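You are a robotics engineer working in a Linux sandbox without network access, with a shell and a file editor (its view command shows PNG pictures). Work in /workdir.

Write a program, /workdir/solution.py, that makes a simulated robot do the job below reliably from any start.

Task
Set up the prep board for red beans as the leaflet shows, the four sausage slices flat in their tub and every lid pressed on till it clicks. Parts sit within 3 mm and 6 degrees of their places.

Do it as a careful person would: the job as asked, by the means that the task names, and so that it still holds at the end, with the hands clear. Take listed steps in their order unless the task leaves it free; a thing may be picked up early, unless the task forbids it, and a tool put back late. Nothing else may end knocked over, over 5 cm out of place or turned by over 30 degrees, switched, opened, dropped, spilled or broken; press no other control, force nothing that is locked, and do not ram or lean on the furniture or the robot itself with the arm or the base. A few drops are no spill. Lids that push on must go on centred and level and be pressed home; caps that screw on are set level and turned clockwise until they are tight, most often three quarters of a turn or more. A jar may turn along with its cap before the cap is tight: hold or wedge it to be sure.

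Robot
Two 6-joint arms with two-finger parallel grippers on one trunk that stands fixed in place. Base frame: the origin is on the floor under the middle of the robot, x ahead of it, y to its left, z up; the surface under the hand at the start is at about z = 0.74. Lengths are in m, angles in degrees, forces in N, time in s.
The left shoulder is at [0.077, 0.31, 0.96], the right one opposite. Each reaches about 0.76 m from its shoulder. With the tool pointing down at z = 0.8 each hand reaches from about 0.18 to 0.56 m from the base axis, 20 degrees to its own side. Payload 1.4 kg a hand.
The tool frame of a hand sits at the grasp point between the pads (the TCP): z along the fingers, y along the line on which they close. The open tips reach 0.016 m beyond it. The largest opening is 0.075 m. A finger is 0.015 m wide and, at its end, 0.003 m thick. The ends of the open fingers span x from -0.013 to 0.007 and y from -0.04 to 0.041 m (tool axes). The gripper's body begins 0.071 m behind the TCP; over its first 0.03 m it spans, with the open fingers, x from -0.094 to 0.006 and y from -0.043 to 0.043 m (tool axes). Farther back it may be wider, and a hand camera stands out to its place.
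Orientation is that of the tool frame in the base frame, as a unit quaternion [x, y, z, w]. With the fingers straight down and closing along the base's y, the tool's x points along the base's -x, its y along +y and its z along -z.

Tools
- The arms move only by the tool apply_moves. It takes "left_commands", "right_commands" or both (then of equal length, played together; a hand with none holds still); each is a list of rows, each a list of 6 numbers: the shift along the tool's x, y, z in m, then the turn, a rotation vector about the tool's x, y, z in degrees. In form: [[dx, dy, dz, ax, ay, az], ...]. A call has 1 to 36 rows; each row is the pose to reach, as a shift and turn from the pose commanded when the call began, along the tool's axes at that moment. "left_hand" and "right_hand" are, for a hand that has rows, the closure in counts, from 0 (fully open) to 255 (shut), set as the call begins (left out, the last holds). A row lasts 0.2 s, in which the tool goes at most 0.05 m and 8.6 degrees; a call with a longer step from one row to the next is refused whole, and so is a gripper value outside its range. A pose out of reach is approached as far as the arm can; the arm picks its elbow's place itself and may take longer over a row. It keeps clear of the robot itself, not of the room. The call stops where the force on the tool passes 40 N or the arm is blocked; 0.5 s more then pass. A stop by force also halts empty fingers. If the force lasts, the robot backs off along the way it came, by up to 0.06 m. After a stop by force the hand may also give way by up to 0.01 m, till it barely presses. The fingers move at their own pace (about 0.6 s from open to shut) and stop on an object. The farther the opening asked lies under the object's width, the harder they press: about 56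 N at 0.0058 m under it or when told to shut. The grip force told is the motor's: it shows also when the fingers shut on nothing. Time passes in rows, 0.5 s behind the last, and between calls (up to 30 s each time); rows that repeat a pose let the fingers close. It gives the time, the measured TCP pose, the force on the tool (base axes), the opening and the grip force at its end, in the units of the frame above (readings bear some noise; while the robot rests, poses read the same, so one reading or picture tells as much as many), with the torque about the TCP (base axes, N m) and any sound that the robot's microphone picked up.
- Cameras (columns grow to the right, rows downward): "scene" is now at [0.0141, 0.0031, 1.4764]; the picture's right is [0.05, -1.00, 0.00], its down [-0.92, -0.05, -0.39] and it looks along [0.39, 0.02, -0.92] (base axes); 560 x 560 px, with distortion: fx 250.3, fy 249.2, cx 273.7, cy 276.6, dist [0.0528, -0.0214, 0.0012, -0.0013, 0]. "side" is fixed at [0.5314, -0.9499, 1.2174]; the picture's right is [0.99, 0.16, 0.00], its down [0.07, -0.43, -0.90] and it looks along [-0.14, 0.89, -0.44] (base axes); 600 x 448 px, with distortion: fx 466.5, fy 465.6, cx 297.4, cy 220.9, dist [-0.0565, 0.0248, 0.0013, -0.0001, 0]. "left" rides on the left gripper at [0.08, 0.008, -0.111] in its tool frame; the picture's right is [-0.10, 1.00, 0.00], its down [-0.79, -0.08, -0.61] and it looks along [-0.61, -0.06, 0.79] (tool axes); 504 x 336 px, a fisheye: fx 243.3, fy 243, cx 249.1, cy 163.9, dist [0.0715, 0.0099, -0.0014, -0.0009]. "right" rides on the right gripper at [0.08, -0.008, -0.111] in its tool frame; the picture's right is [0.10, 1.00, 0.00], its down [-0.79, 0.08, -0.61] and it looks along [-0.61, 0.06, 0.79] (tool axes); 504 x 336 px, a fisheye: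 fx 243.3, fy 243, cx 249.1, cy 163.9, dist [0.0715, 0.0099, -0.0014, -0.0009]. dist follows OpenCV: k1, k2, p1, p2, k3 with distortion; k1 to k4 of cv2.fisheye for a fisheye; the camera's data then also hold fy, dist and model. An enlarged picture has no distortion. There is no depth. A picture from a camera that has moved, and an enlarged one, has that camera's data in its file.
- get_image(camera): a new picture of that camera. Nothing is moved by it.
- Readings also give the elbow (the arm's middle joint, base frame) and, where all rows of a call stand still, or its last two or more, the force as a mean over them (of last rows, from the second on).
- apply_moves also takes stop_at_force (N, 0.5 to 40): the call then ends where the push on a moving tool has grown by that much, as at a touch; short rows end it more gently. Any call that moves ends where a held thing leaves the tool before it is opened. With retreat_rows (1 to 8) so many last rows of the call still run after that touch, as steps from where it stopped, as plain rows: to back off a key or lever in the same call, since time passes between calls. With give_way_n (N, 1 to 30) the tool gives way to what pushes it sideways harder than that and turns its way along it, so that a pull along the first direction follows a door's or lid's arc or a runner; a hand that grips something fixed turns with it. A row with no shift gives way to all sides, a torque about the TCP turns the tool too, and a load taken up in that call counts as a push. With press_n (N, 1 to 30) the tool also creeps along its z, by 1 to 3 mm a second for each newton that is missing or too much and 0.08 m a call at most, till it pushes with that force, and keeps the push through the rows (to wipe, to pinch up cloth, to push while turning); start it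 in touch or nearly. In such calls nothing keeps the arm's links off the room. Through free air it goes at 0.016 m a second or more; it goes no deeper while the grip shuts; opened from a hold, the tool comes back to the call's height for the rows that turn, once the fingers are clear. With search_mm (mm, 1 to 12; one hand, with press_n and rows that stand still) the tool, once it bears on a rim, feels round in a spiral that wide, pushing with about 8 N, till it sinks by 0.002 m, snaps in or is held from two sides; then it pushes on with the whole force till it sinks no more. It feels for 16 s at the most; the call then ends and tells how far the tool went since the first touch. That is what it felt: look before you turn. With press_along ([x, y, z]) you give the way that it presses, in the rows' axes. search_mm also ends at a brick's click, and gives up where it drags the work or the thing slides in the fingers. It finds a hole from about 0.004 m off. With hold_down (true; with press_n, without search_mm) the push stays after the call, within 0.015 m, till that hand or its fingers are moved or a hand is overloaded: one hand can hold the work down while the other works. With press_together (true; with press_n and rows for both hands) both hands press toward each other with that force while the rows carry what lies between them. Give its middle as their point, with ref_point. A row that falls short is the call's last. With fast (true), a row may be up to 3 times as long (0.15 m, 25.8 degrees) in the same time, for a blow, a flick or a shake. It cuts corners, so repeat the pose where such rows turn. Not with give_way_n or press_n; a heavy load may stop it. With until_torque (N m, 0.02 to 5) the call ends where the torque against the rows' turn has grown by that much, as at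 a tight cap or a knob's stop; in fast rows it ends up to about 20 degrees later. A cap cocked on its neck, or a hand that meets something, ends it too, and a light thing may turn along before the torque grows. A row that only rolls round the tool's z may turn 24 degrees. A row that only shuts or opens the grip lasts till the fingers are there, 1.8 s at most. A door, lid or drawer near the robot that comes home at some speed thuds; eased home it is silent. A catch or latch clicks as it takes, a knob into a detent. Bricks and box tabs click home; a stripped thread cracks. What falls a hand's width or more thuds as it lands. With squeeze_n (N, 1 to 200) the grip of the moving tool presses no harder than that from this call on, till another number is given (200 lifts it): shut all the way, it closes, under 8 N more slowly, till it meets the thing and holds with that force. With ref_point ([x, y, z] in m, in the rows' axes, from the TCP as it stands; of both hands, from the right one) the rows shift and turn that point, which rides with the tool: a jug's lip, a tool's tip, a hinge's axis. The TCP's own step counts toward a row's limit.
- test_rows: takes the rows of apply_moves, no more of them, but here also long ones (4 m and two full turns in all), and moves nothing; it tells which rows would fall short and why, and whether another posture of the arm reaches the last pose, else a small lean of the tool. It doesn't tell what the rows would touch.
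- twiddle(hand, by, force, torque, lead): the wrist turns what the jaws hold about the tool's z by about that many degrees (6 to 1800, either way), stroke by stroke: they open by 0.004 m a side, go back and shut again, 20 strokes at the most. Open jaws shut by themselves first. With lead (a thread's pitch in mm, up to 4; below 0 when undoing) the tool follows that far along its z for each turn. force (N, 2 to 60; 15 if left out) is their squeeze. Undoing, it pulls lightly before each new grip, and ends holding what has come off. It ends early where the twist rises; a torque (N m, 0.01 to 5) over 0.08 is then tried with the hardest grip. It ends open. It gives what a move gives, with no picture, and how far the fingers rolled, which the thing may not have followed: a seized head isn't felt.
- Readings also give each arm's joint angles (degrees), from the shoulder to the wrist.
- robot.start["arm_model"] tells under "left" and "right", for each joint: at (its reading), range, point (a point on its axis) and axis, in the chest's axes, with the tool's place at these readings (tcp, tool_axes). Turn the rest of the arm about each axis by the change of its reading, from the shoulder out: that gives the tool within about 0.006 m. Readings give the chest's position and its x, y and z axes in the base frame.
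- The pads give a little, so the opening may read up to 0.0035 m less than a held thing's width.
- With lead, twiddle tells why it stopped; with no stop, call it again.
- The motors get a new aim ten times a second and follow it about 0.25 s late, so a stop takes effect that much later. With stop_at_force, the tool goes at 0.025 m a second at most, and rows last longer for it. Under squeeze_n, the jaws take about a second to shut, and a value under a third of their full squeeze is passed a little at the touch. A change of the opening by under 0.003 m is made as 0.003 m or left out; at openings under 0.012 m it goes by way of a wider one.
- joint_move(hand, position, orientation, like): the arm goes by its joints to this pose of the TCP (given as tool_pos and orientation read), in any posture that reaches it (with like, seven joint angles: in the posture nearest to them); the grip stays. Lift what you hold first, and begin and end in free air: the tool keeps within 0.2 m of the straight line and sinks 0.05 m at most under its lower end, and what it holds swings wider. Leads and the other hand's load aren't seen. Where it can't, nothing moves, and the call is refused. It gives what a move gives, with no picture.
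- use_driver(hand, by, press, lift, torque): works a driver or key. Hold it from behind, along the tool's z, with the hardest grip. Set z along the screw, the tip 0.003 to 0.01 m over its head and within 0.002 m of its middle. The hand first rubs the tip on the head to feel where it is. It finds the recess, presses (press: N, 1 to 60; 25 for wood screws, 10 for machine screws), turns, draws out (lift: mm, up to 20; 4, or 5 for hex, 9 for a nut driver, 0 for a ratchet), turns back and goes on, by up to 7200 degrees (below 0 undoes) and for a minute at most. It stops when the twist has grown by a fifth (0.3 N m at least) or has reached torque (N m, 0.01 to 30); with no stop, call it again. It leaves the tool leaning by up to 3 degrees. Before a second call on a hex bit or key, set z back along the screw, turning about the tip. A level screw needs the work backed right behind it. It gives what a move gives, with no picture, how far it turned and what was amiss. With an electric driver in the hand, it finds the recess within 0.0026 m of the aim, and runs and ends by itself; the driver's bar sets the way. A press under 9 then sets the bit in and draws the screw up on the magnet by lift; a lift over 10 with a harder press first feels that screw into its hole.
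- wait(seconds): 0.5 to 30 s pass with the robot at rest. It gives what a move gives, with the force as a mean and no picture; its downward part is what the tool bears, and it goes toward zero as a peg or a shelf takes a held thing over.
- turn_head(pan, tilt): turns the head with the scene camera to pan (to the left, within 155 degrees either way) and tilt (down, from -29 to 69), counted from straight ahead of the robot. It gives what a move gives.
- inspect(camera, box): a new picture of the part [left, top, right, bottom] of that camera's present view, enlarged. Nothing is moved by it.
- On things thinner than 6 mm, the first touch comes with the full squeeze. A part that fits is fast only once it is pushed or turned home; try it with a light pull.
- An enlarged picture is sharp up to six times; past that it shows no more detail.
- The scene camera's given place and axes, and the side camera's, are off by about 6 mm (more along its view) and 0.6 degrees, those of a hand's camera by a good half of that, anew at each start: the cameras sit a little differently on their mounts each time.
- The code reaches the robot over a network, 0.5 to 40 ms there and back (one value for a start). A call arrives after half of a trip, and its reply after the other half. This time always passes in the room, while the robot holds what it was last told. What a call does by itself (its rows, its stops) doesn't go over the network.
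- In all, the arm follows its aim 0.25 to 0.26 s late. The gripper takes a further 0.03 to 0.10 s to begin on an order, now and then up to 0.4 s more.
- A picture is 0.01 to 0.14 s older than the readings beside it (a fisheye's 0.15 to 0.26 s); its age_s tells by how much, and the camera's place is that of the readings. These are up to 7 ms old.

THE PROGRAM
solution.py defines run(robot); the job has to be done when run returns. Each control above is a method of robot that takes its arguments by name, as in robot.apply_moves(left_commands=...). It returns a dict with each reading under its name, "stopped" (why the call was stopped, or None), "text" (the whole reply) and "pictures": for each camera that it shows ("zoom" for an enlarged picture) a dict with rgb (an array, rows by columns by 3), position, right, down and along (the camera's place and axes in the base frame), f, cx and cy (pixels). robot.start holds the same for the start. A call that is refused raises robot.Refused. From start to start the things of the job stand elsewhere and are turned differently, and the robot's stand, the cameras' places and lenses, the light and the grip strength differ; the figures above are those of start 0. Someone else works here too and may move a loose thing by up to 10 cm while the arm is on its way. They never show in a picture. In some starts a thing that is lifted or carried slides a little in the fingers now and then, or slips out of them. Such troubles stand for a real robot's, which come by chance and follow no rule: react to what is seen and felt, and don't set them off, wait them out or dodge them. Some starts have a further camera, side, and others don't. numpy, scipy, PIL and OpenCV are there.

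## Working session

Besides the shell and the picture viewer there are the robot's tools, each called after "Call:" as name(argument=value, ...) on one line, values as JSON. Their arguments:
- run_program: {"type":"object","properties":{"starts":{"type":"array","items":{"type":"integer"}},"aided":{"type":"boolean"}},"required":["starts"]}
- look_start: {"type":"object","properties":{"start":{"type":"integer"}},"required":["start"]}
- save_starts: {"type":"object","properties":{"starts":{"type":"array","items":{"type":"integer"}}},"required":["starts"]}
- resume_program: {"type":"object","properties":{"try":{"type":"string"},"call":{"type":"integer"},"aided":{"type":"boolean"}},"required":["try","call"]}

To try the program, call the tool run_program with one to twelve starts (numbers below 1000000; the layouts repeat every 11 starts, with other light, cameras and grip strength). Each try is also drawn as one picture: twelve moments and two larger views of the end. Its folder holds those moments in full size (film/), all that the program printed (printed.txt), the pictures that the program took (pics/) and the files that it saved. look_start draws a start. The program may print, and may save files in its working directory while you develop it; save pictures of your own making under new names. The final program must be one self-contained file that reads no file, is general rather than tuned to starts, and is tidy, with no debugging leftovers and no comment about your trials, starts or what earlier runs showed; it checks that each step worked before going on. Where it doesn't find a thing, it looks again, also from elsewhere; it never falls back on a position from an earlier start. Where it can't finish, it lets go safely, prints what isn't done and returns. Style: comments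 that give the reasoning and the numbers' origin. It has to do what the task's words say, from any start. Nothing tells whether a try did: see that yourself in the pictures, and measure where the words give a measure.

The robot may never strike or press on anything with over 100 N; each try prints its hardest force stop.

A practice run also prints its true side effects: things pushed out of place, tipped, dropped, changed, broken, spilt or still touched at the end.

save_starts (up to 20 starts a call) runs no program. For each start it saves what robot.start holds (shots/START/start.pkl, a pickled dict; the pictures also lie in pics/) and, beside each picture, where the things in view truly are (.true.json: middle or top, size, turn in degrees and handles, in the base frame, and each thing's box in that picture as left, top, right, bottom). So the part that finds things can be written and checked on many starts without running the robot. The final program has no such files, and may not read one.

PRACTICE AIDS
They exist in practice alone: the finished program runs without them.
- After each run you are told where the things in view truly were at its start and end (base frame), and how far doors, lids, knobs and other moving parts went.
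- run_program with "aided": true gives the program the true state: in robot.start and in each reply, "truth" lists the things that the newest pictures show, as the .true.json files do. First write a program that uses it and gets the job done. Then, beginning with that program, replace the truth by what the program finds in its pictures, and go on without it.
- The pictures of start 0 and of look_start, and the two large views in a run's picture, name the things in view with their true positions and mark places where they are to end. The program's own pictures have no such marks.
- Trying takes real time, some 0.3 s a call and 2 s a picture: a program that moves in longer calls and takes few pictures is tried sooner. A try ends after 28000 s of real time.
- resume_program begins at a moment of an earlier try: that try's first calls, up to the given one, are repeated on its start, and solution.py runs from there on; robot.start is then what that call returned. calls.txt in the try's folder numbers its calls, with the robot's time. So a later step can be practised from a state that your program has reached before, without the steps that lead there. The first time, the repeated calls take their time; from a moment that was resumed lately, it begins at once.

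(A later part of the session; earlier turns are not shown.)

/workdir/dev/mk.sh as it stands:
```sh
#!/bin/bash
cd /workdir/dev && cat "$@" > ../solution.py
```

Call:
run_program(starts=[30001,30002,30003,30004,30005,30006,30007,30008,30009,30010,30011])

```text
start 30001: the program ran to its end; ended at 1235 s after 580 calls; force stops 0; side effects: none; picture: runs/054_start30001/film.png
truly, at the start (base frame, m): prep board middle [0.457, -0.002, 0.751], turned -6.0 degrees; celery tub middle [0.506, 0.371, 0.77], turned -66.0 degrees; pepper tub middle [0.375, 0.213, 0.77], turned 59.0 degrees; onion tub middle [0.615, 0.158, 0.77], turned -8.0 degrees; sausage tub middle [0.724, 0.371, 0.77], turned -94.0 degrees; cajun seasoning jar middle [0.527, 0.173, 0.768], turned -42.0 degrees; black pepper jar middle [0.512, 0.477, 0.768], turned 97.0 degrees; bouillon jar middle [0.292, 0.267, 0.768], turned -121.0 degrees; thyme jar middle [0.642, 0.364, 0.768], turned -57.0 degrees; thick sausage slice middle [0.464, -0.4, 0.746], turned 6.0 degrees; thick sausage slice middle [0.647, -0.153, 0.746], turned -140.0 degrees; thick sausage slice middle [0.384, -0.144, 0.746], turned 126.0 degrees; thick sausage slice middle [0.536, -0.244, 0.75], turned 87.0 degrees; tub lid middle [0.282, -0.265, 0.747], turned -134.0 degrees; tub lid middle [0.676, -0.396, 0.747], turned -102.0 degrees; tub lid middle [0.734, -0.506, 0.747], turned 86.0 degrees
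truly, at the end (base frame, m): prep board middle [0.457, -0.002, 0.751], turned -6.0 degrees; celery tub middle [0.341, 0.052, 0.778], turned -86.0 degrees; pepper tub middle [0.422, 0.043, 0.778], turned 64.0 degrees; onion tub middle [0.502, 0.036, 0.778], turned -31.0 degrees; sausage tub middle [0.581, 0.029, 0.778], turned -103.0 degrees; cajun seasoning jar middle [0.333, -0.026, 0.776], turned -3.0 degrees; black pepper jar middle [0.413, -0.033, 0.776], turned -5.0 degrees; bouillon jar middle [0.493, -0.041, 0.776], turned -5.0 degrees; thyme jar middle [0.572, -0.05, 0.776], turned -7.0 degrees; thick sausage slice middle [0.582, 0.031, 0.771], turned 56.0 degrees; thick sausage slice middle [0.58, 0.03, 0.783], turned -139.0 degrees; thick sausage slice middle [0.582, 0.029, 0.758], turned 167.0 degrees; thick sausage slice middle [0.582, 0.029, 0.796], turned 116.0 degrees; tub lid middle [0.341, 0.052, 0.807], turned 167.0 degrees; tub lid middle [0.422, 0.043, 0.807], turned -85.0 degrees; tub lid middle [0.502, 0.036, 0.807], turned 125.0 degrees

start 30002: the program ran to its end; ended at 1264 s after 599 calls; force stops 0; side effects: none; picture: runs/054_start30002/film.png
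truly, at the start (base frame, m): prep board middle [0.453, 0.022, 0.751], turned 37.0 degrees; celery tub middle [0.663, 0.318, 0.77], turned 38.0 degrees; pepper tub middle [0.561, 0.249, 0.77], turned -141.0 degrees; onion tub middle [0.538, 0.357, 0.77], turned -160.0 degrees; sausage tub middle [0.472, 0.272, 0.77], turned -167.0 degrees; cajun seasoning jar middle [0.398, 0.339, 0.768], turned 22.0 degrees; black pepper jar middle [0.446, 0.475, 0.768], turned 69.0 degrees; bouillon jar middle [0.742, 0.253, 0.768], turned 134.0 degrees; thyme jar middle [0.368, 0.256, 0.768], turned -134.0 degrees; thick sausage slice middle [0.612, -0.199, 0.746], turned 172.0 degrees; thick sausage slice middle [0.518, -0.42, 0.746], turned -110.0 degrees; thick sausage slice middle [0.51, -0.263, 0.751], turned 134.0 degrees; thick sausage slice middle [0.298, -0.292, 0.746], turned 102.0 degrees; tub lid middle [0.692, -0.366, 0.747], turned -21.0 degrees; tub lid middle [0.527, -0.546, 0.747], turned 9.0 degrees; tub lid middle [0.419, -0.481, 0.747], turned 50.0 degrees
truly, at the end (base frame, m): prep board middle [0.453, 0.022, 0.751], turned 37.0 degrees; celery tub middle [0.33, -0.015, 0.778], turned -12.0 degrees; pepper tub middle [0.395, 0.032, 0.778], turned 128.0 degrees; onion tub middle [0.459, 0.08, 0.778], turned -150.0 degrees; sausage tub middle [0.525, 0.128, 0.778], turned -167.0 degrees; cajun seasoning jar middle [0.377, -0.078, 0.776], turned 38.0 degrees; black pepper jar middle [0.442, -0.03, 0.776], turned 36.0 degrees; bouillon jar middle [0.505, 0.017, 0.776], turned 39.0 degrees; thyme jar middle [0.57, 0.064, 0.776], turned 36.0 degrees; thick sausage slice middle [0.522, 0.127, 0.771], turned -41.0 degrees; thick sausage slice middle [0.524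, 0.13, 0.783], turned -50.0 degrees; thick sausage slice middle [0.522, 0.129, 0.796], turned -167.0 degrees; thick sausage slice middle [0.524, 0.128, 0.758], turned 158.0 degrees; tub lid middle [0.33, -0.015, 0.807], turned 39.0 degrees; tub lid middle [0.395, 0.032, 0.807], turned 79.0 degrees; tub lid middle [0.459, 0.08, 0.807], turned 121.0 degrees
Trouble: the green lid is not where it was.

start 30003: the program ran to its end; ended at 1080 s after 521 calls; force stops 0; side effects: none; picture: runs/054_start30003/film.png
truly, at the start (base frame, m): prep board middle [0.516, -0.118, 0.751], turned -89.0 degrees; celery tub middle [0.595, 0.295, 0.77], turned -165.0 degrees; pepper tub middle [0.412, 0.343, 0.77], turned -20.0 degrees; onion tub middle [0.505, 0.123, 0.77], turned -128.0 degrees; sausage tub middle [0.367, 0.144, 0.77], turned 83.0 degrees; cajun seasoning jar middle [0.682, 0.12, 0.768], turned 19.0 degrees; black pepper jar middle [0.727, 0.255, 0.768], turned 12.0 degrees; bouillon jar middle [0.64, -0.052, 0.768], turned 109.0 degrees; thyme jar middle [0.356, 0.034, 0.768], turned -19.0 degrees; thick sausage slice middle [0.364, -0.515, 0.746], turned 147.0 degrees; thick sausage slice middle [0.314, -0.176, 0.746], turned -150.0 degrees; thick sausage slice middle [0.601, -0.327, 0.746], turned -169.0 degrees; thick sausage slice middle [0.255, -0.303, 0.746], turned -113.0 degrees; tub lid middle [0.332, -0.254, 0.747], turned 10.0 degrees; tub lid middle [0.613, -0.468, 0.747], turned 44.0 degrees; tub lid middle [0.482, -0.523, 0.747], turned 89.0 degrees
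truly, at the end (base frame, m): prep board middle [0.516, -0.118, 0.751], turned -89.0 degrees; celery tub middle [0.557, 0.004, 0.778], turned 145.0 degrees; pepper tub middle [0.558, -0.077, 0.778], turned -81.0 degrees; onion tub middle [0.559, -0.156, 0.778], turned -128.0 degrees; sausage tub middle [0.561, -0.237, 0.778], turned 33.0 degrees; cajun seasoning jar middle [0.479, 0.003, 0.776], turned -89.0 degrees; black pepper jar middle [0.479, -0.078, 0.776], turned -89.0 degrees; bouillon jar middle [0.48, -0.158, 0.776], turned -90.0 degrees; thyme jar middle [0.483, -0.238, 0.776], turned -90.0 degrees; thick sausage slice middle [0.56, -0.237, 0.771], turned 177.0 degrees; thick sausage slice middle [0.56, -0.239, 0.783], turned 141.0 degrees; thick sausage slice middle [0.561, -0.237, 0.758], turned -169.0 degrees; thick sausage slice middle [0.561, -0.236, 0.796], turned 67.0 degrees; tub lid middle [0.557, 0.004, 0.807], turned -20.0 degrees; tub lid middle [0.558, -0.077, 0.807], turned 133.0 degrees; tub lid middle [0.559, -0.156, 0.807], turned 179.0 degrees

start 30004: the program ran to its end; ended at 1184 s after 568 calls; force stops 0; side effects: none; picture: runs/054_start30004/film.png
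truly, at the start (base frame, m): prep board middle [0.438, 0.044, 0.751], turned -172.0 degrees; celery tub middle [0.696, 0.233, 0.77], turned -139.0 degrees; pepper tub middle [0.4, 0.33, 0.77], turned 59.0 degrees; onion tub middle [0.563, -0.146, 0.77], turned 4.0 degrees; sausage tub middle [0.634, 0.423, 0.77], turned -8.0 degrees; cajun seasoning jar middle [0.382, 0.194, 0.768], turned 164.0 degrees; black pepper jar middle [0.615, 0.208, 0.768], turned 22.0 degrees; bouillon jar middle [0.565, 0.351, 0.768], turned 18.0 degrees; thyme jar middle [0.531, 0.21, 0.768], turned -24.0 degrees; thick sausage slice middle [0.523, -0.488, 0.746], turned 78.0 degrees; thick sausage slice middle [0.29, -0.276, 0.746], turned -121.0 degrees; thick sausage slice middle [0.442, -0.305, 0.75], turned -135.0 degrees; thick sausage slice middle [0.431, -0.125, 0.746], turned 170.0 degrees; tub lid middle [0.644, -0.267, 0.747], turned -14.0 degrees; tub lid middle [0.751, -0.373, 0.747], turned -35.0 degrees; tub lid middle [0.387, -0.481, 0.747], turned 43.0 degrees
truly, at the end (base frame, m): prep board middle [0.438, 0.044, 0.751], turned -172.0 degrees; celery tub middle [0.563, 0.019, 0.778], turned -159.0 degrees; pepper tub middle [0.482, 0.007, 0.778], turned 49.0 degrees; onion tub middle [0.404, -0.003, 0.778], turned 37.0 degrees; sausage tub middle [0.325, -0.014, 0.778], turned -68.0 degrees; cajun seasoning jar middle [0.552, 0.096, 0.776], turned -171.0 degrees; black pepper jar middle [0.472, 0.085, 0.776], turned -172.0 degrees; bouillon jar middle [0.395, 0.075, 0.776], turned -172.0 degrees; thyme jar middle [0.315, 0.065, 0.776], turned -174.0 degrees; thick sausage slice middle [0.326, -0.014, 0.758], turned 119.0 degrees; thick sausage slice middle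 [0.323, -0.014, 0.771], turned -161.0 degrees; thick sausage slice middle [0.325, -0.015, 0.796], turned -85.0 degrees; thick sausage slice middle [0.323, -0.015, 0.783], turned 179.0 degrees; tub lid middle [0.563, 0.019, 0.807], turned 16.0 degrees; tub lid middle [0.757, -0.374, 0.747], turned -36.0 degrees; tub lid middle [0.404, -0.003, 0.807], turned 83.0 degrees
Trouble: the white tub is not where it was.
Trouble: there is no way to bring the green lid to its place.
Trouble: there is no way to bring the green lid to its place.
Trouble: there is no way to bring the green lid to its place.
Trouble: there is no way to bring the green lid to its place.
Trouble: there is no way to bring the green lid to its place.
Trouble: there is no way to bring the green lid to its place.
Trouble: there is no way to bring the green lid to its place.
Not done: the green lid is not in its place.

start 30005: the program ran to its end; ended at 1075 s after 539 calls; force stops 0; side effects: none; picture: runs/054_start30005/film.png
truly, at the start (base frame, m): prep board middle [0.448, 0.091, 0.751], turned 175.0 degrees; celery tub middle [0.784, 0.445, 0.77], turned -166.0 degrees; pepper tub middle [0.677, 0.241, 0.77], turned 61.0 degrees; onion tub middle [0.392, 0.373, 0.77], turned 46.0 degrees; sausage tub middle [0.458, 0.511, 0.77], turned -140.0 degrees; cajun seasoning jar middle [0.642, 0.602, 0.768], turned 180.0 degrees; black pepper jar middle [0.468, 0.242, 0.768], turned 80.0 degrees; bouillon jar middle [0.396, 0.593, 0.768], turned -67.0 degrees; thyme jar middle [0.667, 0.096, 0.768], turned -63.0 degrees; thick sausage slice middle [0.562, -0.411, 0.746], turned 173.0 degrees; thick sausage slice middle [0.536, -0.166, 0.75], turned 131.0 degrees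; thick sausage slice middle [0.667, 0.026, 0.746], turned 44.0 degrees; thick sausage slice middle [0.417, -0.253, 0.746], turned 114.0 degrees; tub lid middle [0.707, -0.073, 0.747], turned 36.0 degrees; tub lid middle [0.687, -0.379, 0.747], turned -133.0 degrees; tub lid middle [0.531, -0.307, 0.747], turned 60.0 degrees
truly, at the end (base frame, m): prep board middle [0.448, 0.091, 0.751], turned 175.0 degrees; celery tub middle [0.565, 0.038, 0.778], turned -147.0 degrees; pepper tub middle [0.484, 0.046, 0.778], turned 41.0 degrees; onion tub middle [0.404, 0.053, 0.778], turned 36.0 degrees; sausage tub middle [0.324, 0.059, 0.778], turned -161.0 degrees; cajun seasoning jar middle [0.57, 0.116, 0.776], turned 175.0 degrees; black pepper jar middle [0.491, 0.123, 0.776], turned 174.0 degrees; bouillon jar middle [0.411, 0.13, 0.776], turned 175.0 degrees; thyme jar middle [0.332, 0.138, 0.776], turned 173.0 degrees; thick sausage slice middle [0.325, 0.059, 0.758], turned -129.0 degrees; thick sausage slice middle [0.324, 0.057, 0.796], turned 170.0 degrees; thick sausage slice middle [0.323, 0.059, 0.771], turned -8.0 degrees; thick sausage slice middle [0.324, 0.059, 0.783], turned 102.0 degrees; tub lid middle [0.565, 0.038, 0.807], turned 35.0 degrees; tub lid middle [0.484, 0.046, 0.807], turned -112.0 degrees; tub lid middle [0.404, 0.053, 0.807], turned 60.0 degrees

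start 30006: the program ran to its end; ended at 1288 s after 608 calls; force stops 0; side effects: none; picture: runs/054_start30006/film.png
truly, at the start (base frame, m): prep board middle [0.514, -0.135, 0.751], turned -94.0 degrees; celery tub middle [0.582, 0.08, 0.77], turned 179.0 degrees; pepper tub middle [0.521, 0.341, 0.77], turned -35.0 degrees; onion tub middle [0.353, 0.129, 0.77], turned -142.0 degrees; sausage tub middle [0.469, 0.117, 0.77], turned 102.0 degrees; cajun seasoning jar middle [0.32, 0.236, 0.768], turned 97.0 degrees; black pepper jar middle [0.558, 0.16, 0.768], turned -146.0 degrees; bouillon jar middle [0.667, 0.222, 0.768], turned -5.0 degrees; thyme jar middle [0.508, 0.254, 0.768], turned -37.0 degrees; thick sausage slice middle [0.747, -0.425, 0.746], turned -60.0 degrees; thick sausage slice middle [0.332, -0.344, 0.746], turned 25.0 degrees; thick sausage slice middle [0.435, -0.531, 0.746], turned 90.0 degrees; thick sausage slice middle [0.358, -0.003, 0.746], turned -89.0 degrees; tub lid middle [0.611, -0.369, 0.747], turned -88.0 degrees; tub lid middle [0.497, -0.652, 0.747], turned 45.0 degrees; tub lid middle [0.608, -0.65, 0.747], turned 83.0 degrees
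truly, at the end (base frame, m): prep board middle [0.514, -0.135, 0.751], turned -94.0 degrees; celery tub middle [0.565, -0.018, 0.778], turned -172.0 degrees; pepper tub middle [0.559, -0.099, 0.778], turned -96.0 degrees; onion tub middle [0.554, -0.179, 0.778], turned -149.0 degrees; sausage tub middle [0.549, -0.258, 0.778], turned 103.0 degrees; cajun seasoning jar middle [0.487, -0.013, 0.776], turned -95.0 degrees; black pepper jar middle [0.48, -0.093, 0.776], turned -94.0 degrees; bouillon jar middle [0.475, -0.172, 0.776], turned -94.0 degrees; thyme jar middle [0.471, -0.254, 0.776], turned -94.0 degrees; thick sausage slice middle [0.55, -0.257, 0.796], turned -48.0 degrees; thick sausage slice middle [0.548, -0.258, 0.783], turned 65.0 degrees; thick sausage slice middle [0.548, -0.258, 0.758], turned 121.0 degrees; thick sausage slice middle [0.547, -0.258, 0.771], turned -148.0 degrees; tub lid middle [0.565, -0.018, 0.807], turned -29.0 degrees; tub lid middle [0.559, -0.099, 0.807], turned 135.0 degrees; tub lid middle [0.554, -0.179, 0.807], turned 173.0 degrees
Trouble: the right hand stopped in row 8 (right hand): the held thing left the tool.
Trouble: the left hand stopped in row 9 (left hand): the held thing left the tool.

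start 30007: the program ran to its end; ended at 1099 s after 547 calls; force stops 0; side effects: none; picture: runs/054_start30007/film.png
truly, at the start (base frame, m): prep board middle [0.509, 0.085, 0.751], turned -88.0 degrees; celery tub middle [0.7, 0.426, 0.77], turned 104.0 degrees; pepper tub middle [0.361, 0.311, 0.77], turned -113.0 degrees; onion tub middle [0.65, 0.196, 0.77], turned -100.0 degrees; sausage tub middle [0.593, 0.529, 0.77], turned -93.0 degrees; cajun seasoning jar middle [0.726, 0.521, 0.768], turned -44.0 degrees; black pepper jar middle [0.499, 0.333, 0.768], turned 87.0 degrees; bouillon jar middle [0.606, 0.375, 0.768], turned -6.0 degrees; thyme jar middle [0.494, 0.497, 0.768], turned 91.0 degrees; thick sausage slice middle [0.496, -0.301, 0.746], turned 7.0 degrees; thick sausage slice middle [0.366, 0.076, 0.746], turned -150.0 degrees; thick sausage slice middle [0.419, -0.144, 0.746], turned -47.0 degrees; thick sausage slice middle [0.294, 0.109, 0.746], turned -83.0 degrees; tub lid middle [0.657, -0.123, 0.747], turned 29.0 degrees; tub lid middle [0.642, -0.389, 0.747], turned -145.0 degrees; tub lid middle [0.38, -0.378, 0.747], turned -17.0 degrees
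truly, at the end (base frame, m): prep board middle [0.509, 0.085, 0.751], turned -88.0 degrees; celery tub middle [0.547, 0.207, 0.778], turned 55.0 degrees; pepper tub middle [0.55, 0.127, 0.778], turned -109.0 degrees; onion tub middle [0.554, 0.047, 0.778], turned -150.0 degrees; sausage tub middle [0.556, -0.033, 0.778], turned -173.0 degrees; cajun seasoning jar middle [0.469, 0.204, 0.776], turned -88.0 degrees; black pepper jar middle [0.472, 0.125, 0.776], turned -89.0 degrees; bouillon jar middle [0.475, 0.044, 0.776], turned -86.0 degrees; thyme jar middle [0.477, -0.035, 0.776], turned -89.0 degrees; thick sausage slice middle [0.559, -0.032, 0.796], turned 87.0 degrees; thick sausage slice middle [0.556, -0.033, 0.771], turned -141.0 degrees; thick sausage slice middle [0.556, -0.032, 0.783], turned 2.0 degrees; thick sausage slice middle [0.556, -0.033, 0.758], turned -93.0 degrees; tub lid middle [0.547, 0.207, 0.807], turned 60.0 degrees; tub lid middle [0.55, 0.127, 0.807], turned -85.0 degrees; tub lid middle [0.554, 0.047, 0.807], turned 73.0 degrees
The label of the black jar is askew.

start 30008: the program ran to its end; ended at 1176 s after 564 calls; force stops 0; side effects: none; picture: runs/054_start30008/film.png
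truly, at the start (base frame, m): prep board middle [0.515, 0.129, 0.751], turned -91.0 degrees; celery tub middle [0.547, 0.467, 0.77], turned -88.0 degrees; pepper tub middle [0.704, 0.358, 0.77], turned -99.0 degrees; onion tub middle [0.661, 0.087, 0.77], turned 171.0 degrees; sausage tub middle [0.665, 0.484, 0.77], turned 124.0 degrees; cajun seasoning jar middle [0.539, 0.341, 0.768], turned 148.0 degrees; black pepper jar middle [0.362, 0.289, 0.768], turned -154.0 degrees; bouillon jar middle [0.407, 0.439, 0.768], turned 152.0 degrees; thyme jar middle [0.666, 0.206, 0.768], turned 4.0 degrees; thick sausage slice middle [0.356, -0.288, 0.746], turned 159.0 degrees; thick sausage slice middle [0.357, 0.043, 0.746], turned 145.0 degrees; thick sausage slice middle [0.657, -0.032, 0.746], turned -80.0 degrees; thick sausage slice middle [0.357, -0.212, 0.746], turned -132.0 degrees; tub lid middle [0.604, -0.127, 0.747], turned -92.0 degrees; tub lid middle [0.632, -0.434, 0.747], turned 105.0 degrees; tub lid middle [0.452, -0.359, 0.747], turned -108.0 degrees
truly, at the end (base frame, m): prep board middle [0.515, 0.129, 0.751], turned -91.0 degrees; celery tub middle [0.559, 0.249, 0.778], turned -68.0 degrees; pepper tub middle [0.558, 0.167, 0.778], turned -142.0 degrees; onion tub middle [0.556, 0.088, 0.778], turned 142.0 degrees; sausage tub middle [0.555, 0.008, 0.778], turned 65.0 degrees; cajun seasoning jar middle [0.481, 0.249, 0.776], turned -90.0 degrees; black pepper jar middle [0.479, 0.169, 0.776], turned -91.0 degrees; bouillon jar middle [0.479, 0.09, 0.776], turned -91.0 degrees; thyme jar middle [0.477, 0.01, 0.776], turned -90.0 degrees; thick sausage slice middle [0.556, 0.011, 0.771], turned 84.0 degrees; thick sausage slice middle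 [0.556, 0.007, 0.758], turned 125.0 degrees; thick sausage slice middle [0.554, 0.008, 0.796], turned -90.0 degrees; thick sausage slice middle [0.554, 0.007, 0.783], turned -112.0 degrees; tub lid middle [0.559, 0.249, 0.807], turned 46.0 degrees; tub lid middle [0.558, 0.167, 0.807], turned 167.0 degrees; tub lid middle [0.556, 0.088, 0.807], turned -67.0 degrees
Trouble: the left hand stopped in row 9 (left hand): the held thing left the tool.
Trouble: the right hand stopped in row 36 (right hand): the held thing left the tool.
Not done: slice 2 lies flat in its tub, but 3.1 mm off its axis.

start 30009: the program ran to its end; ended at 1318 s after 597 calls; force stops 0; side effects: none; picture: runs/054_start30009/film.png
truly, at the start (base frame, m): prep board middle [0.567, 0.129, 0.751], turned -90.0 degrees; celery tub middle [0.423, 0.383, 0.77], turned 139.0 degrees; pepper tub middle [0.387, 0.503, 0.77], turned 14.0 degrees; onion tub middle [0.686, 0.367, 0.77], turned -16.0 degrees; sausage tub middle [0.373, 0.243, 0.77], turned 48.0 degrees; cajun seasoning jar middle [0.47, 0.537, 0.768], turned 66.0 degrees; black pepper jar middle [0.503, 0.392, 0.768], turned 152.0 degrees; bouillon jar middle [0.5, 0.46, 0.768], turned -15.0 degrees; thyme jar middle [0.688, 0.041, 0.768], turned -123.0 degrees; thick sausage slice middle [0.337, 0.139, 0.746], turned 9.0 degrees; thick sausage slice middle [0.694, 0.161, 0.746], turned 26.0 degrees; thick sausage slice middle [0.356, -0.111, 0.746], turned 60.0 degrees; thick sausage slice middle [0.429, -0.405, 0.746], turned 142.0 degrees; tub lid middle [0.675, -0.1, 0.747], turned 106.0 degrees; tub lid middle [0.685, -0.248, 0.747], turned -145.0 degrees; tub lid middle [0.791, -0.362, 0.747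], turned 68.0 degrees
truly, at the end (base frame, m): prep board middle [0.567, 0.129, 0.751], turned -90.0 degrees; celery tub middle [0.608, 0.249, 0.778], turned 179.0 degrees; pepper tub middle [0.61, 0.169, 0.778], turned -59.0 degrees; onion tub middle [0.61, 0.089, 0.778], turned -86.0 degrees; sausage tub middle [0.61, 0.01, 0.778], turned 60.0 degrees; cajun seasoning jar middle [0.532, 0.25, 0.776], turned -90.0 degrees; black pepper jar middle [0.531, 0.169, 0.776], turned -89.0 degrees; bouillon jar middle [0.531, 0.09, 0.776], turned -90.0 degrees; thyme jar middle [0.53, 0.009, 0.776], turned -92.0 degrees; thick sausage slice middle [0.61, 0.009, 0.758], turned -21.0 degrees; thick sausage slice middle [0.608, 0.01, 0.796], turned 6.0 degrees; thick sausage slice middle [0.609, 0.008, 0.771], turned 90.0 degrees; thick sausage slice middle [0.61, 0.008, 0.783], turned -166.0 degrees; tub lid middle [0.608, 0.249, 0.807], turned 176.0 degrees; tub lid middle [0.61, 0.169, 0.807], turned -86.0 degrees; tub lid middle [0.61, 0.089, 0.807], turned 115.0 degrees
Trouble: the left hand stopped in row 8 (left hand): the held thing left the tool.

start 30010: the program ran to its end; ended at 1054 s after 527 calls; force stops 0; side effects: none; picture: runs/054_start30010/film.png
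truly, at the start (base frame, m): prep board middle [0.431, -0.012, 0.751], turned -176.0 degrees; celery tub middle [0.342, 0.365, 0.77], turned 56.0 degrees; pepper tub middle [0.366, 0.141, 0.77], turned -15.0 degrees; onion tub middle [0.707, 0.39, 0.77], turned -75.0 degrees; sausage tub middle [0.49, 0.407, 0.77], turned -149.0 degrees; cajun seasoning jar middle [0.476, 0.198, 0.768], turned -157.0 degrees; black pepper jar middle [0.76, 0.238, 0.768], turned -154.0 degrees; bouillon jar middle [0.668, 0.069, 0.768], turned -45.0 degrees; thyme jar middle [0.639, 0.278, 0.768], turned -116.0 degrees; thick sausage slice middle [0.516, -0.517, 0.746], turned 40.0 degrees; thick sausage slice middle [0.664, -0.119, 0.746], turned 72.0 degrees; thick sausage slice middle [0.617, -0.289, 0.746], turned 154.0 degrees; thick sausage slice middle [0.304, -0.309, 0.746], turned 83.0 degrees; tub lid middle [0.563, -0.445, 0.747], turned 89.0 degrees; tub lid middle [0.735, -0.445, 0.747], turned -49.0 degrees; tub lid middle [0.393, -0.471, 0.747], turned 68.0 degrees
truly, at the end (base frame, m): prep board middle [0.431, -0.012, 0.751], turned -176.0 degrees; celery tub middle [0.554, -0.045, 0.778], turned -44.0 degrees; pepper tub middle [0.473, -0.051, 0.778], turned -45.0 degrees; onion tub middle [0.394, -0.057, 0.778], turned -138.0 degrees; sausage tub middle [0.315, -0.061, 0.778], turned -156.0 degrees; cajun seasoning jar middle [0.547, 0.032, 0.776], turned -176.0 degrees; black pepper jar middle [0.468, 0.027, 0.776], turned -176.0 degrees; bouillon jar middle [0.388, 0.022, 0.776], turned -177.0 degrees; thyme jar middle [0.308, 0.016, 0.776], turned -174.0 degrees; thick sausage slice middle [0.314, -0.061, 0.758], turned 91.0 degrees; thick sausage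 slice middle [0.312, -0.06, 0.783], turned 103.0 degrees; thick sausage slice middle [0.314, -0.062, 0.796], turned -175.0 degrees; thick sausage slice middle [0.316, -0.061, 0.771], turned 76.0 degrees; tub lid middle [0.554, -0.045, 0.807], turned 128.0 degrees; tub lid middle [0.473, -0.051, 0.807], turned -19.0 degrees; tub lid middle [0.394, -0.057, 0.807], turned 108.0 degrees
Not done: slice 3 lies flat in its tub, but 3.2 mm off its axis.

start 30011: the program ran to its end; ended at 1182 s after 558 calls; force stops 0; side effects: none; picture: runs/054_start30011/film.png
truly, at the start (base frame, m): prep board middle [0.449, -0.002, 0.751], turned 6.0 degrees; celery tub middle [0.694, 0.233, 0.77], turned 101.0 degrees; pepper tub middle [0.363, 0.323, 0.77], turned 133.0 degrees; onion tub middle [0.664, 0.383, 0.77], turned 155.0 degrees; sausage tub middle [0.462, 0.158, 0.77], turned -29.0 degrees; cajun seasoning jar middle [0.511, 0.308, 0.768], turned 41.0 degrees; black pepper jar middle [0.692, 0.145, 0.768], turned -93.0 degrees; bouillon jar middle [0.459, 0.495, 0.768], turned -171.0 degrees; thyme jar middle [0.364, 0.194, 0.768], turned 41.0 degrees; thick sausage slice middle [0.553, -0.261, 0.75], turned -85.0 degrees; thick sausage slice middle [0.585, -0.352, 0.746], turned -8.0 degrees; thick sausage slice middle [0.39, -0.283, 0.746], turned -80.0 degrees; thick sausage slice middle [0.673, -0.024, 0.746], turned -40.0 degrees; tub lid middle [0.674, -0.238, 0.747], turned 115.0 degrees; tub lid middle [0.751, -0.393, 0.747], turned 78.0 degrees; tub lid middle [0.444, -0.392, 0.747], turned 35.0 degrees
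truly, at the end (base frame, m): prep board middle [0.449, -0.002, 0.751], turned 6.0 degrees; celery tub middle [0.325, 0.029, 0.778], turned 72.0 degrees; pepper tub middle [0.405, 0.036, 0.778], turned 133.0 degrees; onion tub middle [0.484, 0.045, 0.778], turned 136.0 degrees; sausage tub middle [0.564, 0.052, 0.778], turned -29.0 degrees; cajun seasoning jar middle [0.333, -0.049, 0.776], turned 8.0 degrees; black pepper jar middle [0.413, -0.042, 0.776], turned 7.0 degrees; bouillon jar middle [0.492, -0.033, 0.776], turned 7.0 degrees; thyme jar middle [0.571, -0.025, 0.776], turned 5.0 degrees; thick sausage slice middle [0.564, 0.052, 0.796], turned -45.0 degrees; thick sausage slice middle [0.564, 0.051, 0.771], turned 33.0 degrees; thick sausage slice middle [0.564, 0.053, 0.783], turned -80.0 degrees; thick sausage slice middle [0.566, 0.053, 0.758], turned -39.0 degrees; tub lid middle [0.325, 0.029, 0.807], turned 143.0 degrees; tub lid middle [0.405, 0.036, 0.807], turned 108.0 degrees; tub lid middle [0.484, 0.045, 0.807], turned 65.0 degrees
Trouble: the right hand stopped in row 10 (right hand): the held thing left the tool.
```

```bash
cd /workdir/runs/054_start30004; ls; ls pics | wc -l; head -c 600 calls.txt; echo; grep -n "inspect\|get_image" calls.txt | sed -n 1,12p | cut -c1-200
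```

```text
calls.txt
film
film.png
pics
printed.txt
solution.py
392
1 4.6 s apply_moves
2 9.1 s apply_moves
3 10.2 s turn_head
4 11.2 s wait
5 11.2 s get_image
6 11.2 s inspect
7 11.3 s inspect
8 11.3 s inspect
9 21.7 s apply_moves
10 21.7 s inspect
11 21.8 s get_image
12 25.1 s apply_moves
13 25.2 s inspect
14 25.2 s get_image
15 30.4 s apply_moves
16 30.4 s inspect
17 30.4 s get_image
18 36.0 s apply_moves
19 41.1 s apply_moves
20 41.1 s inspect
21 41.1 s get_image
22 44.5 s apply_moves
23 44.5 s inspect
24 44.5 s get_image
25 49.7 s apply_moves
26 49.7 s inspect
27 49.8 s get_image
28 55.4 s apply_moves
29 62.0 s apply_moves
30 62.0 s inspect
31 65.5 s appl
5:5 11.2 s get_image
6:6 11.2 s inspect
7:7 11.3 s inspect
8:8 11.3 s inspect
10:10 21.7 s inspect
11:11 21.8 s get_image
13:13 25.2 s inspect
14:14 25.2 s get_image
16:16 30.4 s inspect
17:17 30.4 s get_image
20:20 41.1 s inspect
21:21 41.1 s get_image
```

View /workdir/runs/054_start30004/film.png

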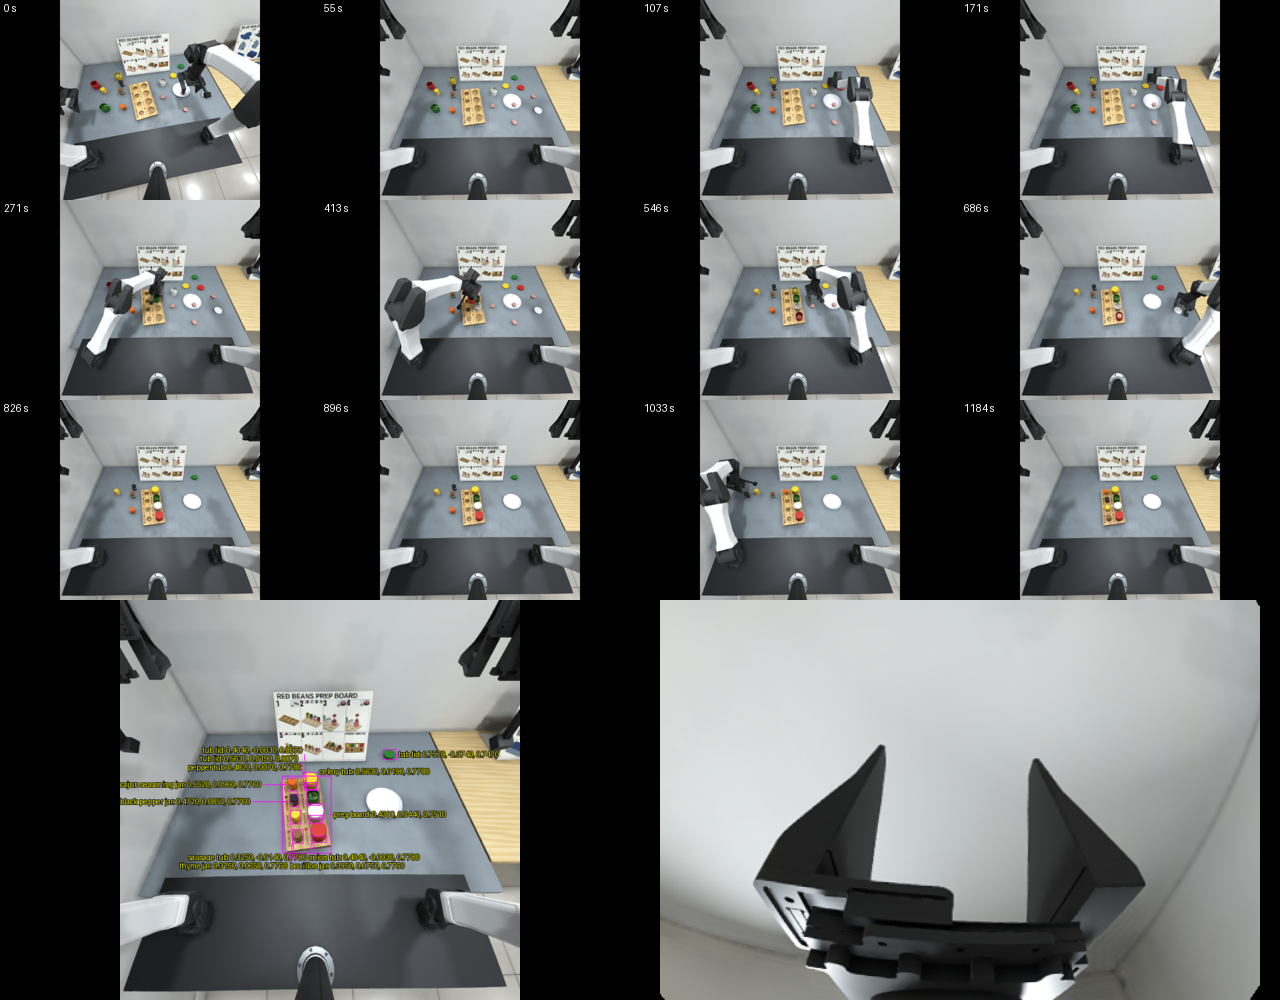

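```bash
cd /workdir/dev; cat > x19.py <<'E'
LIMIT[:]=[115,700]
E
./mk.sh ../src/s*.py hooks.py x19.py; sed -n 28,110p ../runs/054_start30004/calls.txt | tr '\n' ';' | cut -c1-2200
```

```text
28 55.4 s apply_moves;29 62.0 s apply_moves;30 62.0 s inspect;31 65.5 s apply_moves;32 68.4 s apply_moves;33 71.5 s apply_moves;34 74.4 s apply_moves;35 76.3 s apply_moves;36 78.7 s apply_moves;37 85.8 s apply_moves;38 85.8 s get_image;39 85.8 s inspect;40 85.9 s inspect;41 85.9 s inspect;42 94.6 s apply_moves;43 94.6 s inspect;44 98.1 s apply_moves;45 101.1 s apply_moves;46 104.2 s apply_moves;47 107.1 s apply_moves;48 109.2 s apply_moves;49 111.8 s apply_moves;50 118.9 s apply_moves;51 118.9 s get_image;52 118.9 s inspect;53 118.9 s inspect;54 119.0 s inspect;55 127.8 s apply_moves;56 127.8 s inspect;57 131.3 s apply_moves;58 134.2 s apply_moves;59 137.6 s apply_moves;60 140.5 s apply_moves;61 142.6 s apply_moves;62 145.1 s apply_moves;63 152.1 s apply_moves;64 152.1 s get_image;65 152.1 s inspect;66 152.1 s inspect;67 152.1 s inspect;68 160.8 s apply_moves;69 160.8 s inspect;70 164.3 s apply_moves;71 167.3 s apply_moves;72 170.8 s apply_moves;73 173.9 s apply_moves;74 176.0 s apply_moves;75 178.6 s apply_moves;76 185.5 s apply_moves;77 185.5 s get_image;78 185.5 s inspect;79 185.6 s inspect;80 185.6 s inspect;81 201.1 s apply_moves;82 201.1 s get_image;83 202.8 s apply_moves;84 202.8 s inspect;85 204.1 s apply_moves;86 206.2 s apply_moves;87 209.3 s apply_moves;88 210.2 s apply_moves;89 212.8 s apply_moves;90 218.1 s apply_moves;91 218.1 s get_image;92 220.7 s apply_moves;93 220.7 s inspect;94 222.4 s apply_moves;95 223.5 s apply_moves;96 225.8 s apply_moves;97 227.3 s apply_moves;98 237.2 s apply_moves;99 243.6 s apply_moves;100 243.6 s get_image;101 245.6 s apply_moves;102 246.9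 s apply_moves;103 246.9 s inspect;104 248.2 s apply_moves;105 250.3 s apply_moves;106 253.4 s apply_moves;107 254.4 s apply_moves;108 256.9 s apply_moves;109 264.6 s apply_moves;110 265.3 s apply_moves;
```

Call:
run_program(starts=[30004], aided=true)

```text
start 30004: the program crashed; ended at 277 s after 116 calls; force stops 0; side effects: pb pepper tub is still touched; picture: runs/055_start30004/film.png
truly, at the start (base frame, m): prep board middle [0.438, 0.044, 0.751], turned -172.0 degrees; celery tub middle [0.696, 0.233, 0.77], turned -139.0 degrees; pepper tub middle [0.4, 0.33, 0.77], turned 59.0 degrees; onion tub middle [0.563, -0.146, 0.77], turned 4.0 degrees; sausage tub middle [0.634, 0.423, 0.77], turned -8.0 degrees; cajun seasoning jar middle [0.382, 0.194, 0.768], turned 164.0 degrees; black pepper jar middle [0.615, 0.208, 0.768], turned 22.0 degrees; bouillon jar middle [0.565, 0.351, 0.768], turned 18.0 degrees; thyme jar middle [0.531, 0.21, 0.768], turned -24.0 degrees; thick sausage slice middle [0.523, -0.488, 0.746], turned 78.0 degrees; thick sausage slice middle [0.29, -0.276, 0.746], turned -121.0 degrees; thick sausage slice middle [0.442, -0.305, 0.75], turned -135.0 degrees; thick sausage slice middle [0.431, -0.125, 0.746], turned 170.0 degrees; tub lid middle [0.644, -0.267, 0.747], turned -14.0 degrees; tub lid middle [0.751, -0.373, 0.747], turned -35.0 degrees; tub lid middle [0.387, -0.481, 0.747], turned 43.0 degrees
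truly, at the end (base frame, m): prep board middle [0.438, 0.044, 0.751], turned -172.0 degrees; celery tub middle [0.562, 0.018, 0.778], turned -159.0 degrees; pepper tub middle [0.482, 0.008, 0.778], turned 49.0 degrees; onion tub middle [0.563, -0.146, 0.77], turned 4.0 degrees; sausage tub middle [0.634, 0.423, 0.77], turned -8.0 degrees; cajun seasoning jar middle [0.382, 0.194, 0.768], turned 164.0 degrees; black pepper jar middle [0.615, 0.208, 0.768], turned 22.0 degrees; bouillon jar middle [0.565, 0.351, 0.768], turned 18.0 degrees; thyme jar middle [0.531, 0.21, 0.768], turned -24.0 degrees; thick sausage slice middle [0.523, -0.488, 0.746], turned 78.0 degrees; thick sausage slice middle [0.29, -0.276, 0.746], turned -121.0 degrees; thick sausage slice middle [0.442, -0.305, 0.75], turned -135.0 degrees; thick sausage slice middle [0.431, -0.125, 0.746], turned 170.0 degrees; tub lid middle [0.644, -0.267, 0.747], turned -14.0 degrees; tub lid middle [0.74, -0.373, 0.747], turned -39.0 degrees; tub lid middle [0.387, -0.481, 0.747], turned 43.0 degrees
limit
```

```bash
cd /workdir; cp dev/final_054.py solution.py; sed -n '/DRAW_IN/,/TAKE/p' runs/055_start30004/log.txt | grep -v "route\|fingers" | cut -c1-230 | head -70
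```

```text
[27] DRAW_IN green lid [ 0.7449 -0.3652  0.74  ] right [-0.0348  0.0033  0.    ]
[28]   l send n=13 t=55.0 {'pace': 0.035, 'lag': 0.022, 'rest': 5} op=None z=1.3099 err=[0.7, -3.1, -0.1, 0.3, -0.3, -0.4] F=[-0.5, -0.1, -1.1] w=0.0751 g=0.1 
[29]   r send n=20 t=61.6 {'pace': 0.035, 'lag': 0.022, 'rest': 5} op=0.075 z=0.8765 err=[-0.5, 1.2, 1.5, 0.5, 0.3, -0.2] F=[-3.3, 0.5, 0.4] w=0.0751 g=0.1 
[30]   view (0.99, 114) corr [-0.1, 1.0, -0.1, -0.0, 0.2, -0.0] {'green lid': 1.0}
[30]    target green lid | est-true [5.3, -1.3, -0.0] tilt 0
[31]   r send n=0 t=65.1 {'rest': 4, 'squeeze_n': 40} op=0 z=0.8762 err=[0.1, -0.0, 1.6, -0.0, -0.1, -0.1] F=[-0.6, -0.0, -0.1] w=0.0 g=11.2 
[32]   r send n=1 t=68.1 {'pace': 0.01, 'lag': 0.022} op=None z=0.7760 err=[-0.7, -0.4, -0.2, 0.0, 0.6, -0.4] F=[-2.9, 0.2, 1.2] w=0.0 g=12.0 
[32]   STROKE 5.4
[33]   r send n=1 t=71.2 {'pace': 0.003} op=None z=0.7667 err=[11.5, -2.2, 19.5, -1.1, -3.7, -0.0] F=[-3.4, 0.2, 6.4] w=0.0 g=11.5 
[34]   r send n=5 t=74.1 {'pace': 0.004} op=None z=0.7555 err=[6.9, -1.3, 7.6, -0.9, -2.1, 0.2] F=[3.2, -0.3, 0.2] w=0.0 g=11.3 
[35]   r send n=1 t=76.0 {'pace': 0.005} op=None z=0.7661 err=[-1.9, -0.2, -3.1, 0.3, 0.7, -0.2] F=[0.2, -0.0, -0.5] w=0.0 g=11.7 
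[36]   r send n=5 t=78.6 {'pace': 0.035, 'lag': 0.022, 'rest': 0} op=None z=0.8725 err=[-0.2, 0.9, -2.3, -0.0, 0.0, -0.0] F=[-0.2, 0.3, -0.5] w=0.0 g=11.2 
[37]   r send n=20 t=85.5 {'pace': 0.035, 'lag': 0.022, 'rest': 5} op=None z=1.3097 err=[0.7, 0.5, -0.3, -0.5, 0.2, 0.2] F=[0.2, -0.6, -0.4] w=0.0 g=11.4 
[41] SURVEY 17 missing []
[41] DRAW_IN green lid [ 0.7444 -0.3655  0.74  ] right [-0.0348  0.0033  0.    ]
[42]   r send n=20 t=94.1 {'pace': 0.035, 'lag': 0.022, 'rest': 5} op=0.075 z=0.8748 err=[-2.3, 1.4, -0.2, 0.3, 0.2, 0.1] F=[-3.0, 0.1, 0.2] w=0.0749 g=0.1 
[43]   view (0.98, 111) corr [-0.1, 0.6, -0.0, -0.1, 0.0, -0.0] {'green lid': 0.98}
[43]    target green lid | est-true [4.9, -0.6, -0.0] tilt 0
[44]   r send n=0 t=97.7 {'rest': 4, 'squeeze_n': 40} op=0 z=0.8755 err=[-1.2, 1.5, 0.7, 0.1, 0.1, 0.1] F=[0.1, 0.1, 0.3] w=0.0 g=16.4 
[45]   r send n=1 t=100.6 {'pace': 0.01, 'lag': 0.022} op=None z=0.7767 err=[-0.5, -0.3, 0.4, 0.0, 0.3, -0.4] F=[-3.5, 0.4, 1.1] w=0.0 g=16.6 
[45]   STROKE 5.8
[46]   r send n=1 t=103.7 {'pace': 0.003} op=None z=0.7664 err=[12.6, -2.3, 20.4, -1.2, -4.2, 0.1] F=[-1.5, 0.6, 6.3] w=0.0 g=16.2 
[47]    TRUE new place tub lid [0.771, -0.376, 0.747] tilt 0 nearest old [0.751, -0.373, 0.747]
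[47]   r send n=5 t=106.6 {'pace': 0.004} op=None z=0.7550 err=[8.4, -1.8, 8.2, -1.0, -2.5, 0.2] F=[3.4, -0.1, 0.3] w=0.0 g=16.3 
[48]   r send n=1 t=108.8 {'pace': 0.005} op=None z=0.7660 err=[-1.8, 0.2, -3.2, 0.1, 0.5, -0.2] F=[2.3, 0.0, -1.0] w=0.0 g=16.4 
[49]   r send n=5 t=111.3 {'pace': 0.035, 'lag': 0.022, 'rest': 0} op=None z=0.8721 err=[-0.4, -0.4, -2.8, 0.0, -0.0, -0.1] F=[0.2, -0.7, -0.7] w=0.0 g=16.5 
[50]   r send n=20 t=118.2 {'pace': 0.035, 'lag': 0.022, 'rest': 5} op=None z=1.3077 err=[0.1, -0.4, -2.3, -0.2, 0.3, 0.4] F=[-0.3, -0.2, -1.1] w=0.0 g=16.6 
[54] SURVEY 17 missing []
[54] DRAW_IN green lid [ 0.7649 -0.3673  0.74  ] right [-0.0548  0.0052  0.    ]
[55]   r send n=21 t=127.6 {'pace': 0.035, 'lag': 0.022, 'rest': 5} op=0.075 z=0.8745 err=[-1.4, 0.6, -0.4, -0.0, 0.5, -0.2] F=[-2.7, 0.5, 0.3] w=0.0743 g=0.0 
[56]   view (0.93, 93) corr [-0.7, 0.0, -0.4, 0.0, -0.1, -0.0] {'green lid': 1.0}
[56]    target green lid | est-true [6.5, 0.3, -0.0] tilt 0
[57]   r send n=0 t=131.2 {'rest': 4, 'squeeze_n': 40} op=0 z=0.8757 err=[0.7, 0.5, 0.9, -0.0, -0.0, -0.1] F=[-0.6, 0.2, 0.1] w=0.0 g=23.5 
[58]   r send n=1 t=134.1 {'pace': 0.01, 'lag': 0.022} op=None z=0.7766 err=[-0.5, 0.4, 0.4, -0.0, 0.3, -0.4] F=[-2.7, 0.4, 0.7] w=0.0 g=23.2 
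[58]   STROKE 6.2
[59]   r send n=1 t=137.5 {'pace': 0.003} op=None z=0.7656 err=[14.9, -1.4, 22.1, -1.3, -4.7, 0.5] F=[-3.1, 0.8, 6.0] w=0.0 g=23.1 
[60]   r send n=5 t=141.8 {'pace': 0.004} op=None z=0.7543 err=[9.5, -1.0, 9.3, -1.0, -3.0, 0.5] F=[3.2, -0.0, 0.7] w=0.0 g=23.2 
[61]   r send n=1 t=143.9 {'pace': 0.005} op=None z=0.7667 err=[-1.8, 1.0, -2.6, 0.1, 0.7, -0.2] F=[0.4, -0.3, -0.9] w=0.0 g=23.0 
[62]   r send n=5 t=146.4 {'pace': 0.035, 'lag': 0.022, 'rest': 0} op=None z=0.8734 err=[-0.1, 0.2, -1.4, -0.0, 0.1, -0.2] F=[-0.7, -0.2, -0.8] w=0.0 g=23.2 
[63]   r send n=21 t=153.8 {'pace': 0.035, 'lag': 0.022, 'rest': 5} op=None z=1.3088 err=[1.6, 1.1, -1.2, -0.3, 0.5, 0.5] F=[-0.2, -0.3, -0.7] w=0.0 g=23.2 
[67] SURVEY 17 missing []
[67] DRAW_IN green lid [ 0.7654 -0.3672  0.74  ] right [-0.0548  0.0052  0.    ]
[68]   r send n=21 t=163.1 {'pace': 0.035, 'lag': 0.022, 'rest': 5} op=0.075 z=0.8753 err=[-2.6, -0.1, 0.3, 0.2, 0.7, -0.6] F=[-3.1, 0.5, 0.0] w=0.0751 g=0.2 
[69]   view (0.92, 90) corr [-0.3, 0.2, -0.0, -0.0, -0.1, 0.0] {'green lid': 0.98}
[69]    target green lid | est-true [5.9, -0.6, -0.0] tilt 0
[70]   r send n=0 t=166.8 {'rest': 4, 'squeeze_n': 40} op=0 z=0.8742 err=[-0.6, 0.4, -0.8, 0.1, 0.1, -0.1] F=[-1.7, 0.3, 0.2] w=0.0 g=11.0 
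[71]   r send n=1 t=169.7 {'pace': 0.01, 'lag': 0.022} op=None z=0.7758 err=[-1.2, -0.3, -0.5, 0.1, 0.3, -0.3] F=[-3.5, 0.1, 0.9] w=0.0 g=10.7 
[71]   STROKE 6.6
[72]    TRUE new place tub lid [0.775, -0.376, 0.747] tilt 0 nearest old [0.771, -0.376, 0.747]
[72]   r send n=1 t=173.3 {'pace': 0.003} op=None z=0.7656 err=[16.0, -1.6, 23.3, -1.3, -5.3, 0.6] F=[-1.4, 0.0, 6.1] w=0.0 g=11.1 
[73]    TRUE new place tub lid [0.741, -0.373, 0.747] tilt 0 nearest old [0.751, -0.373, 0.747]
[73]   r send n=5 t=177.6 {'pace': 0.004} op=None z=0.7659 err=[18.6, -2.2, 21.8, -1.4, -5.9, 0.7] F=[3.0, 0.0, 4.1] w=0.0 g=10.3 
[74]   r send n=1 t=179.7 {'pace': 0.005} op=None z=0.7692 err=[1.7, 0.5, -0.2, -0.2, -0.5, 0.0] F=[0.8, -0.0, -1.0] w=0.0 g=10.2 
[75]   r send n=5 t=182.1 {'pace': 0.035, 'lag': 0.022, 'rest': 0} op=None z=0.8730 err=[1.0, 0.2, -2.2, -0.0, -0.0, 0.0] F=[0.2, 0.0, -0.6] w=0.0 g=10.8 
[76]   r send n=21 t=189.4 {'pace': 0.035, 'lag': 0.022, 'rest': 5} op=None z=1.3080 err=[-0.1, 0.8, -1.9, -0.3, 0.5, 0.3] F=[0.2, -0.4, 0.4] w=0.0 g=10.7 
[80] SURVEY 17 missing []
[80] TAKE yellow tub Hold left tilt 42 bite 2 rel -5 at [0.6846 0.2406 0.74  ] r=0.627 cost 1.0
```

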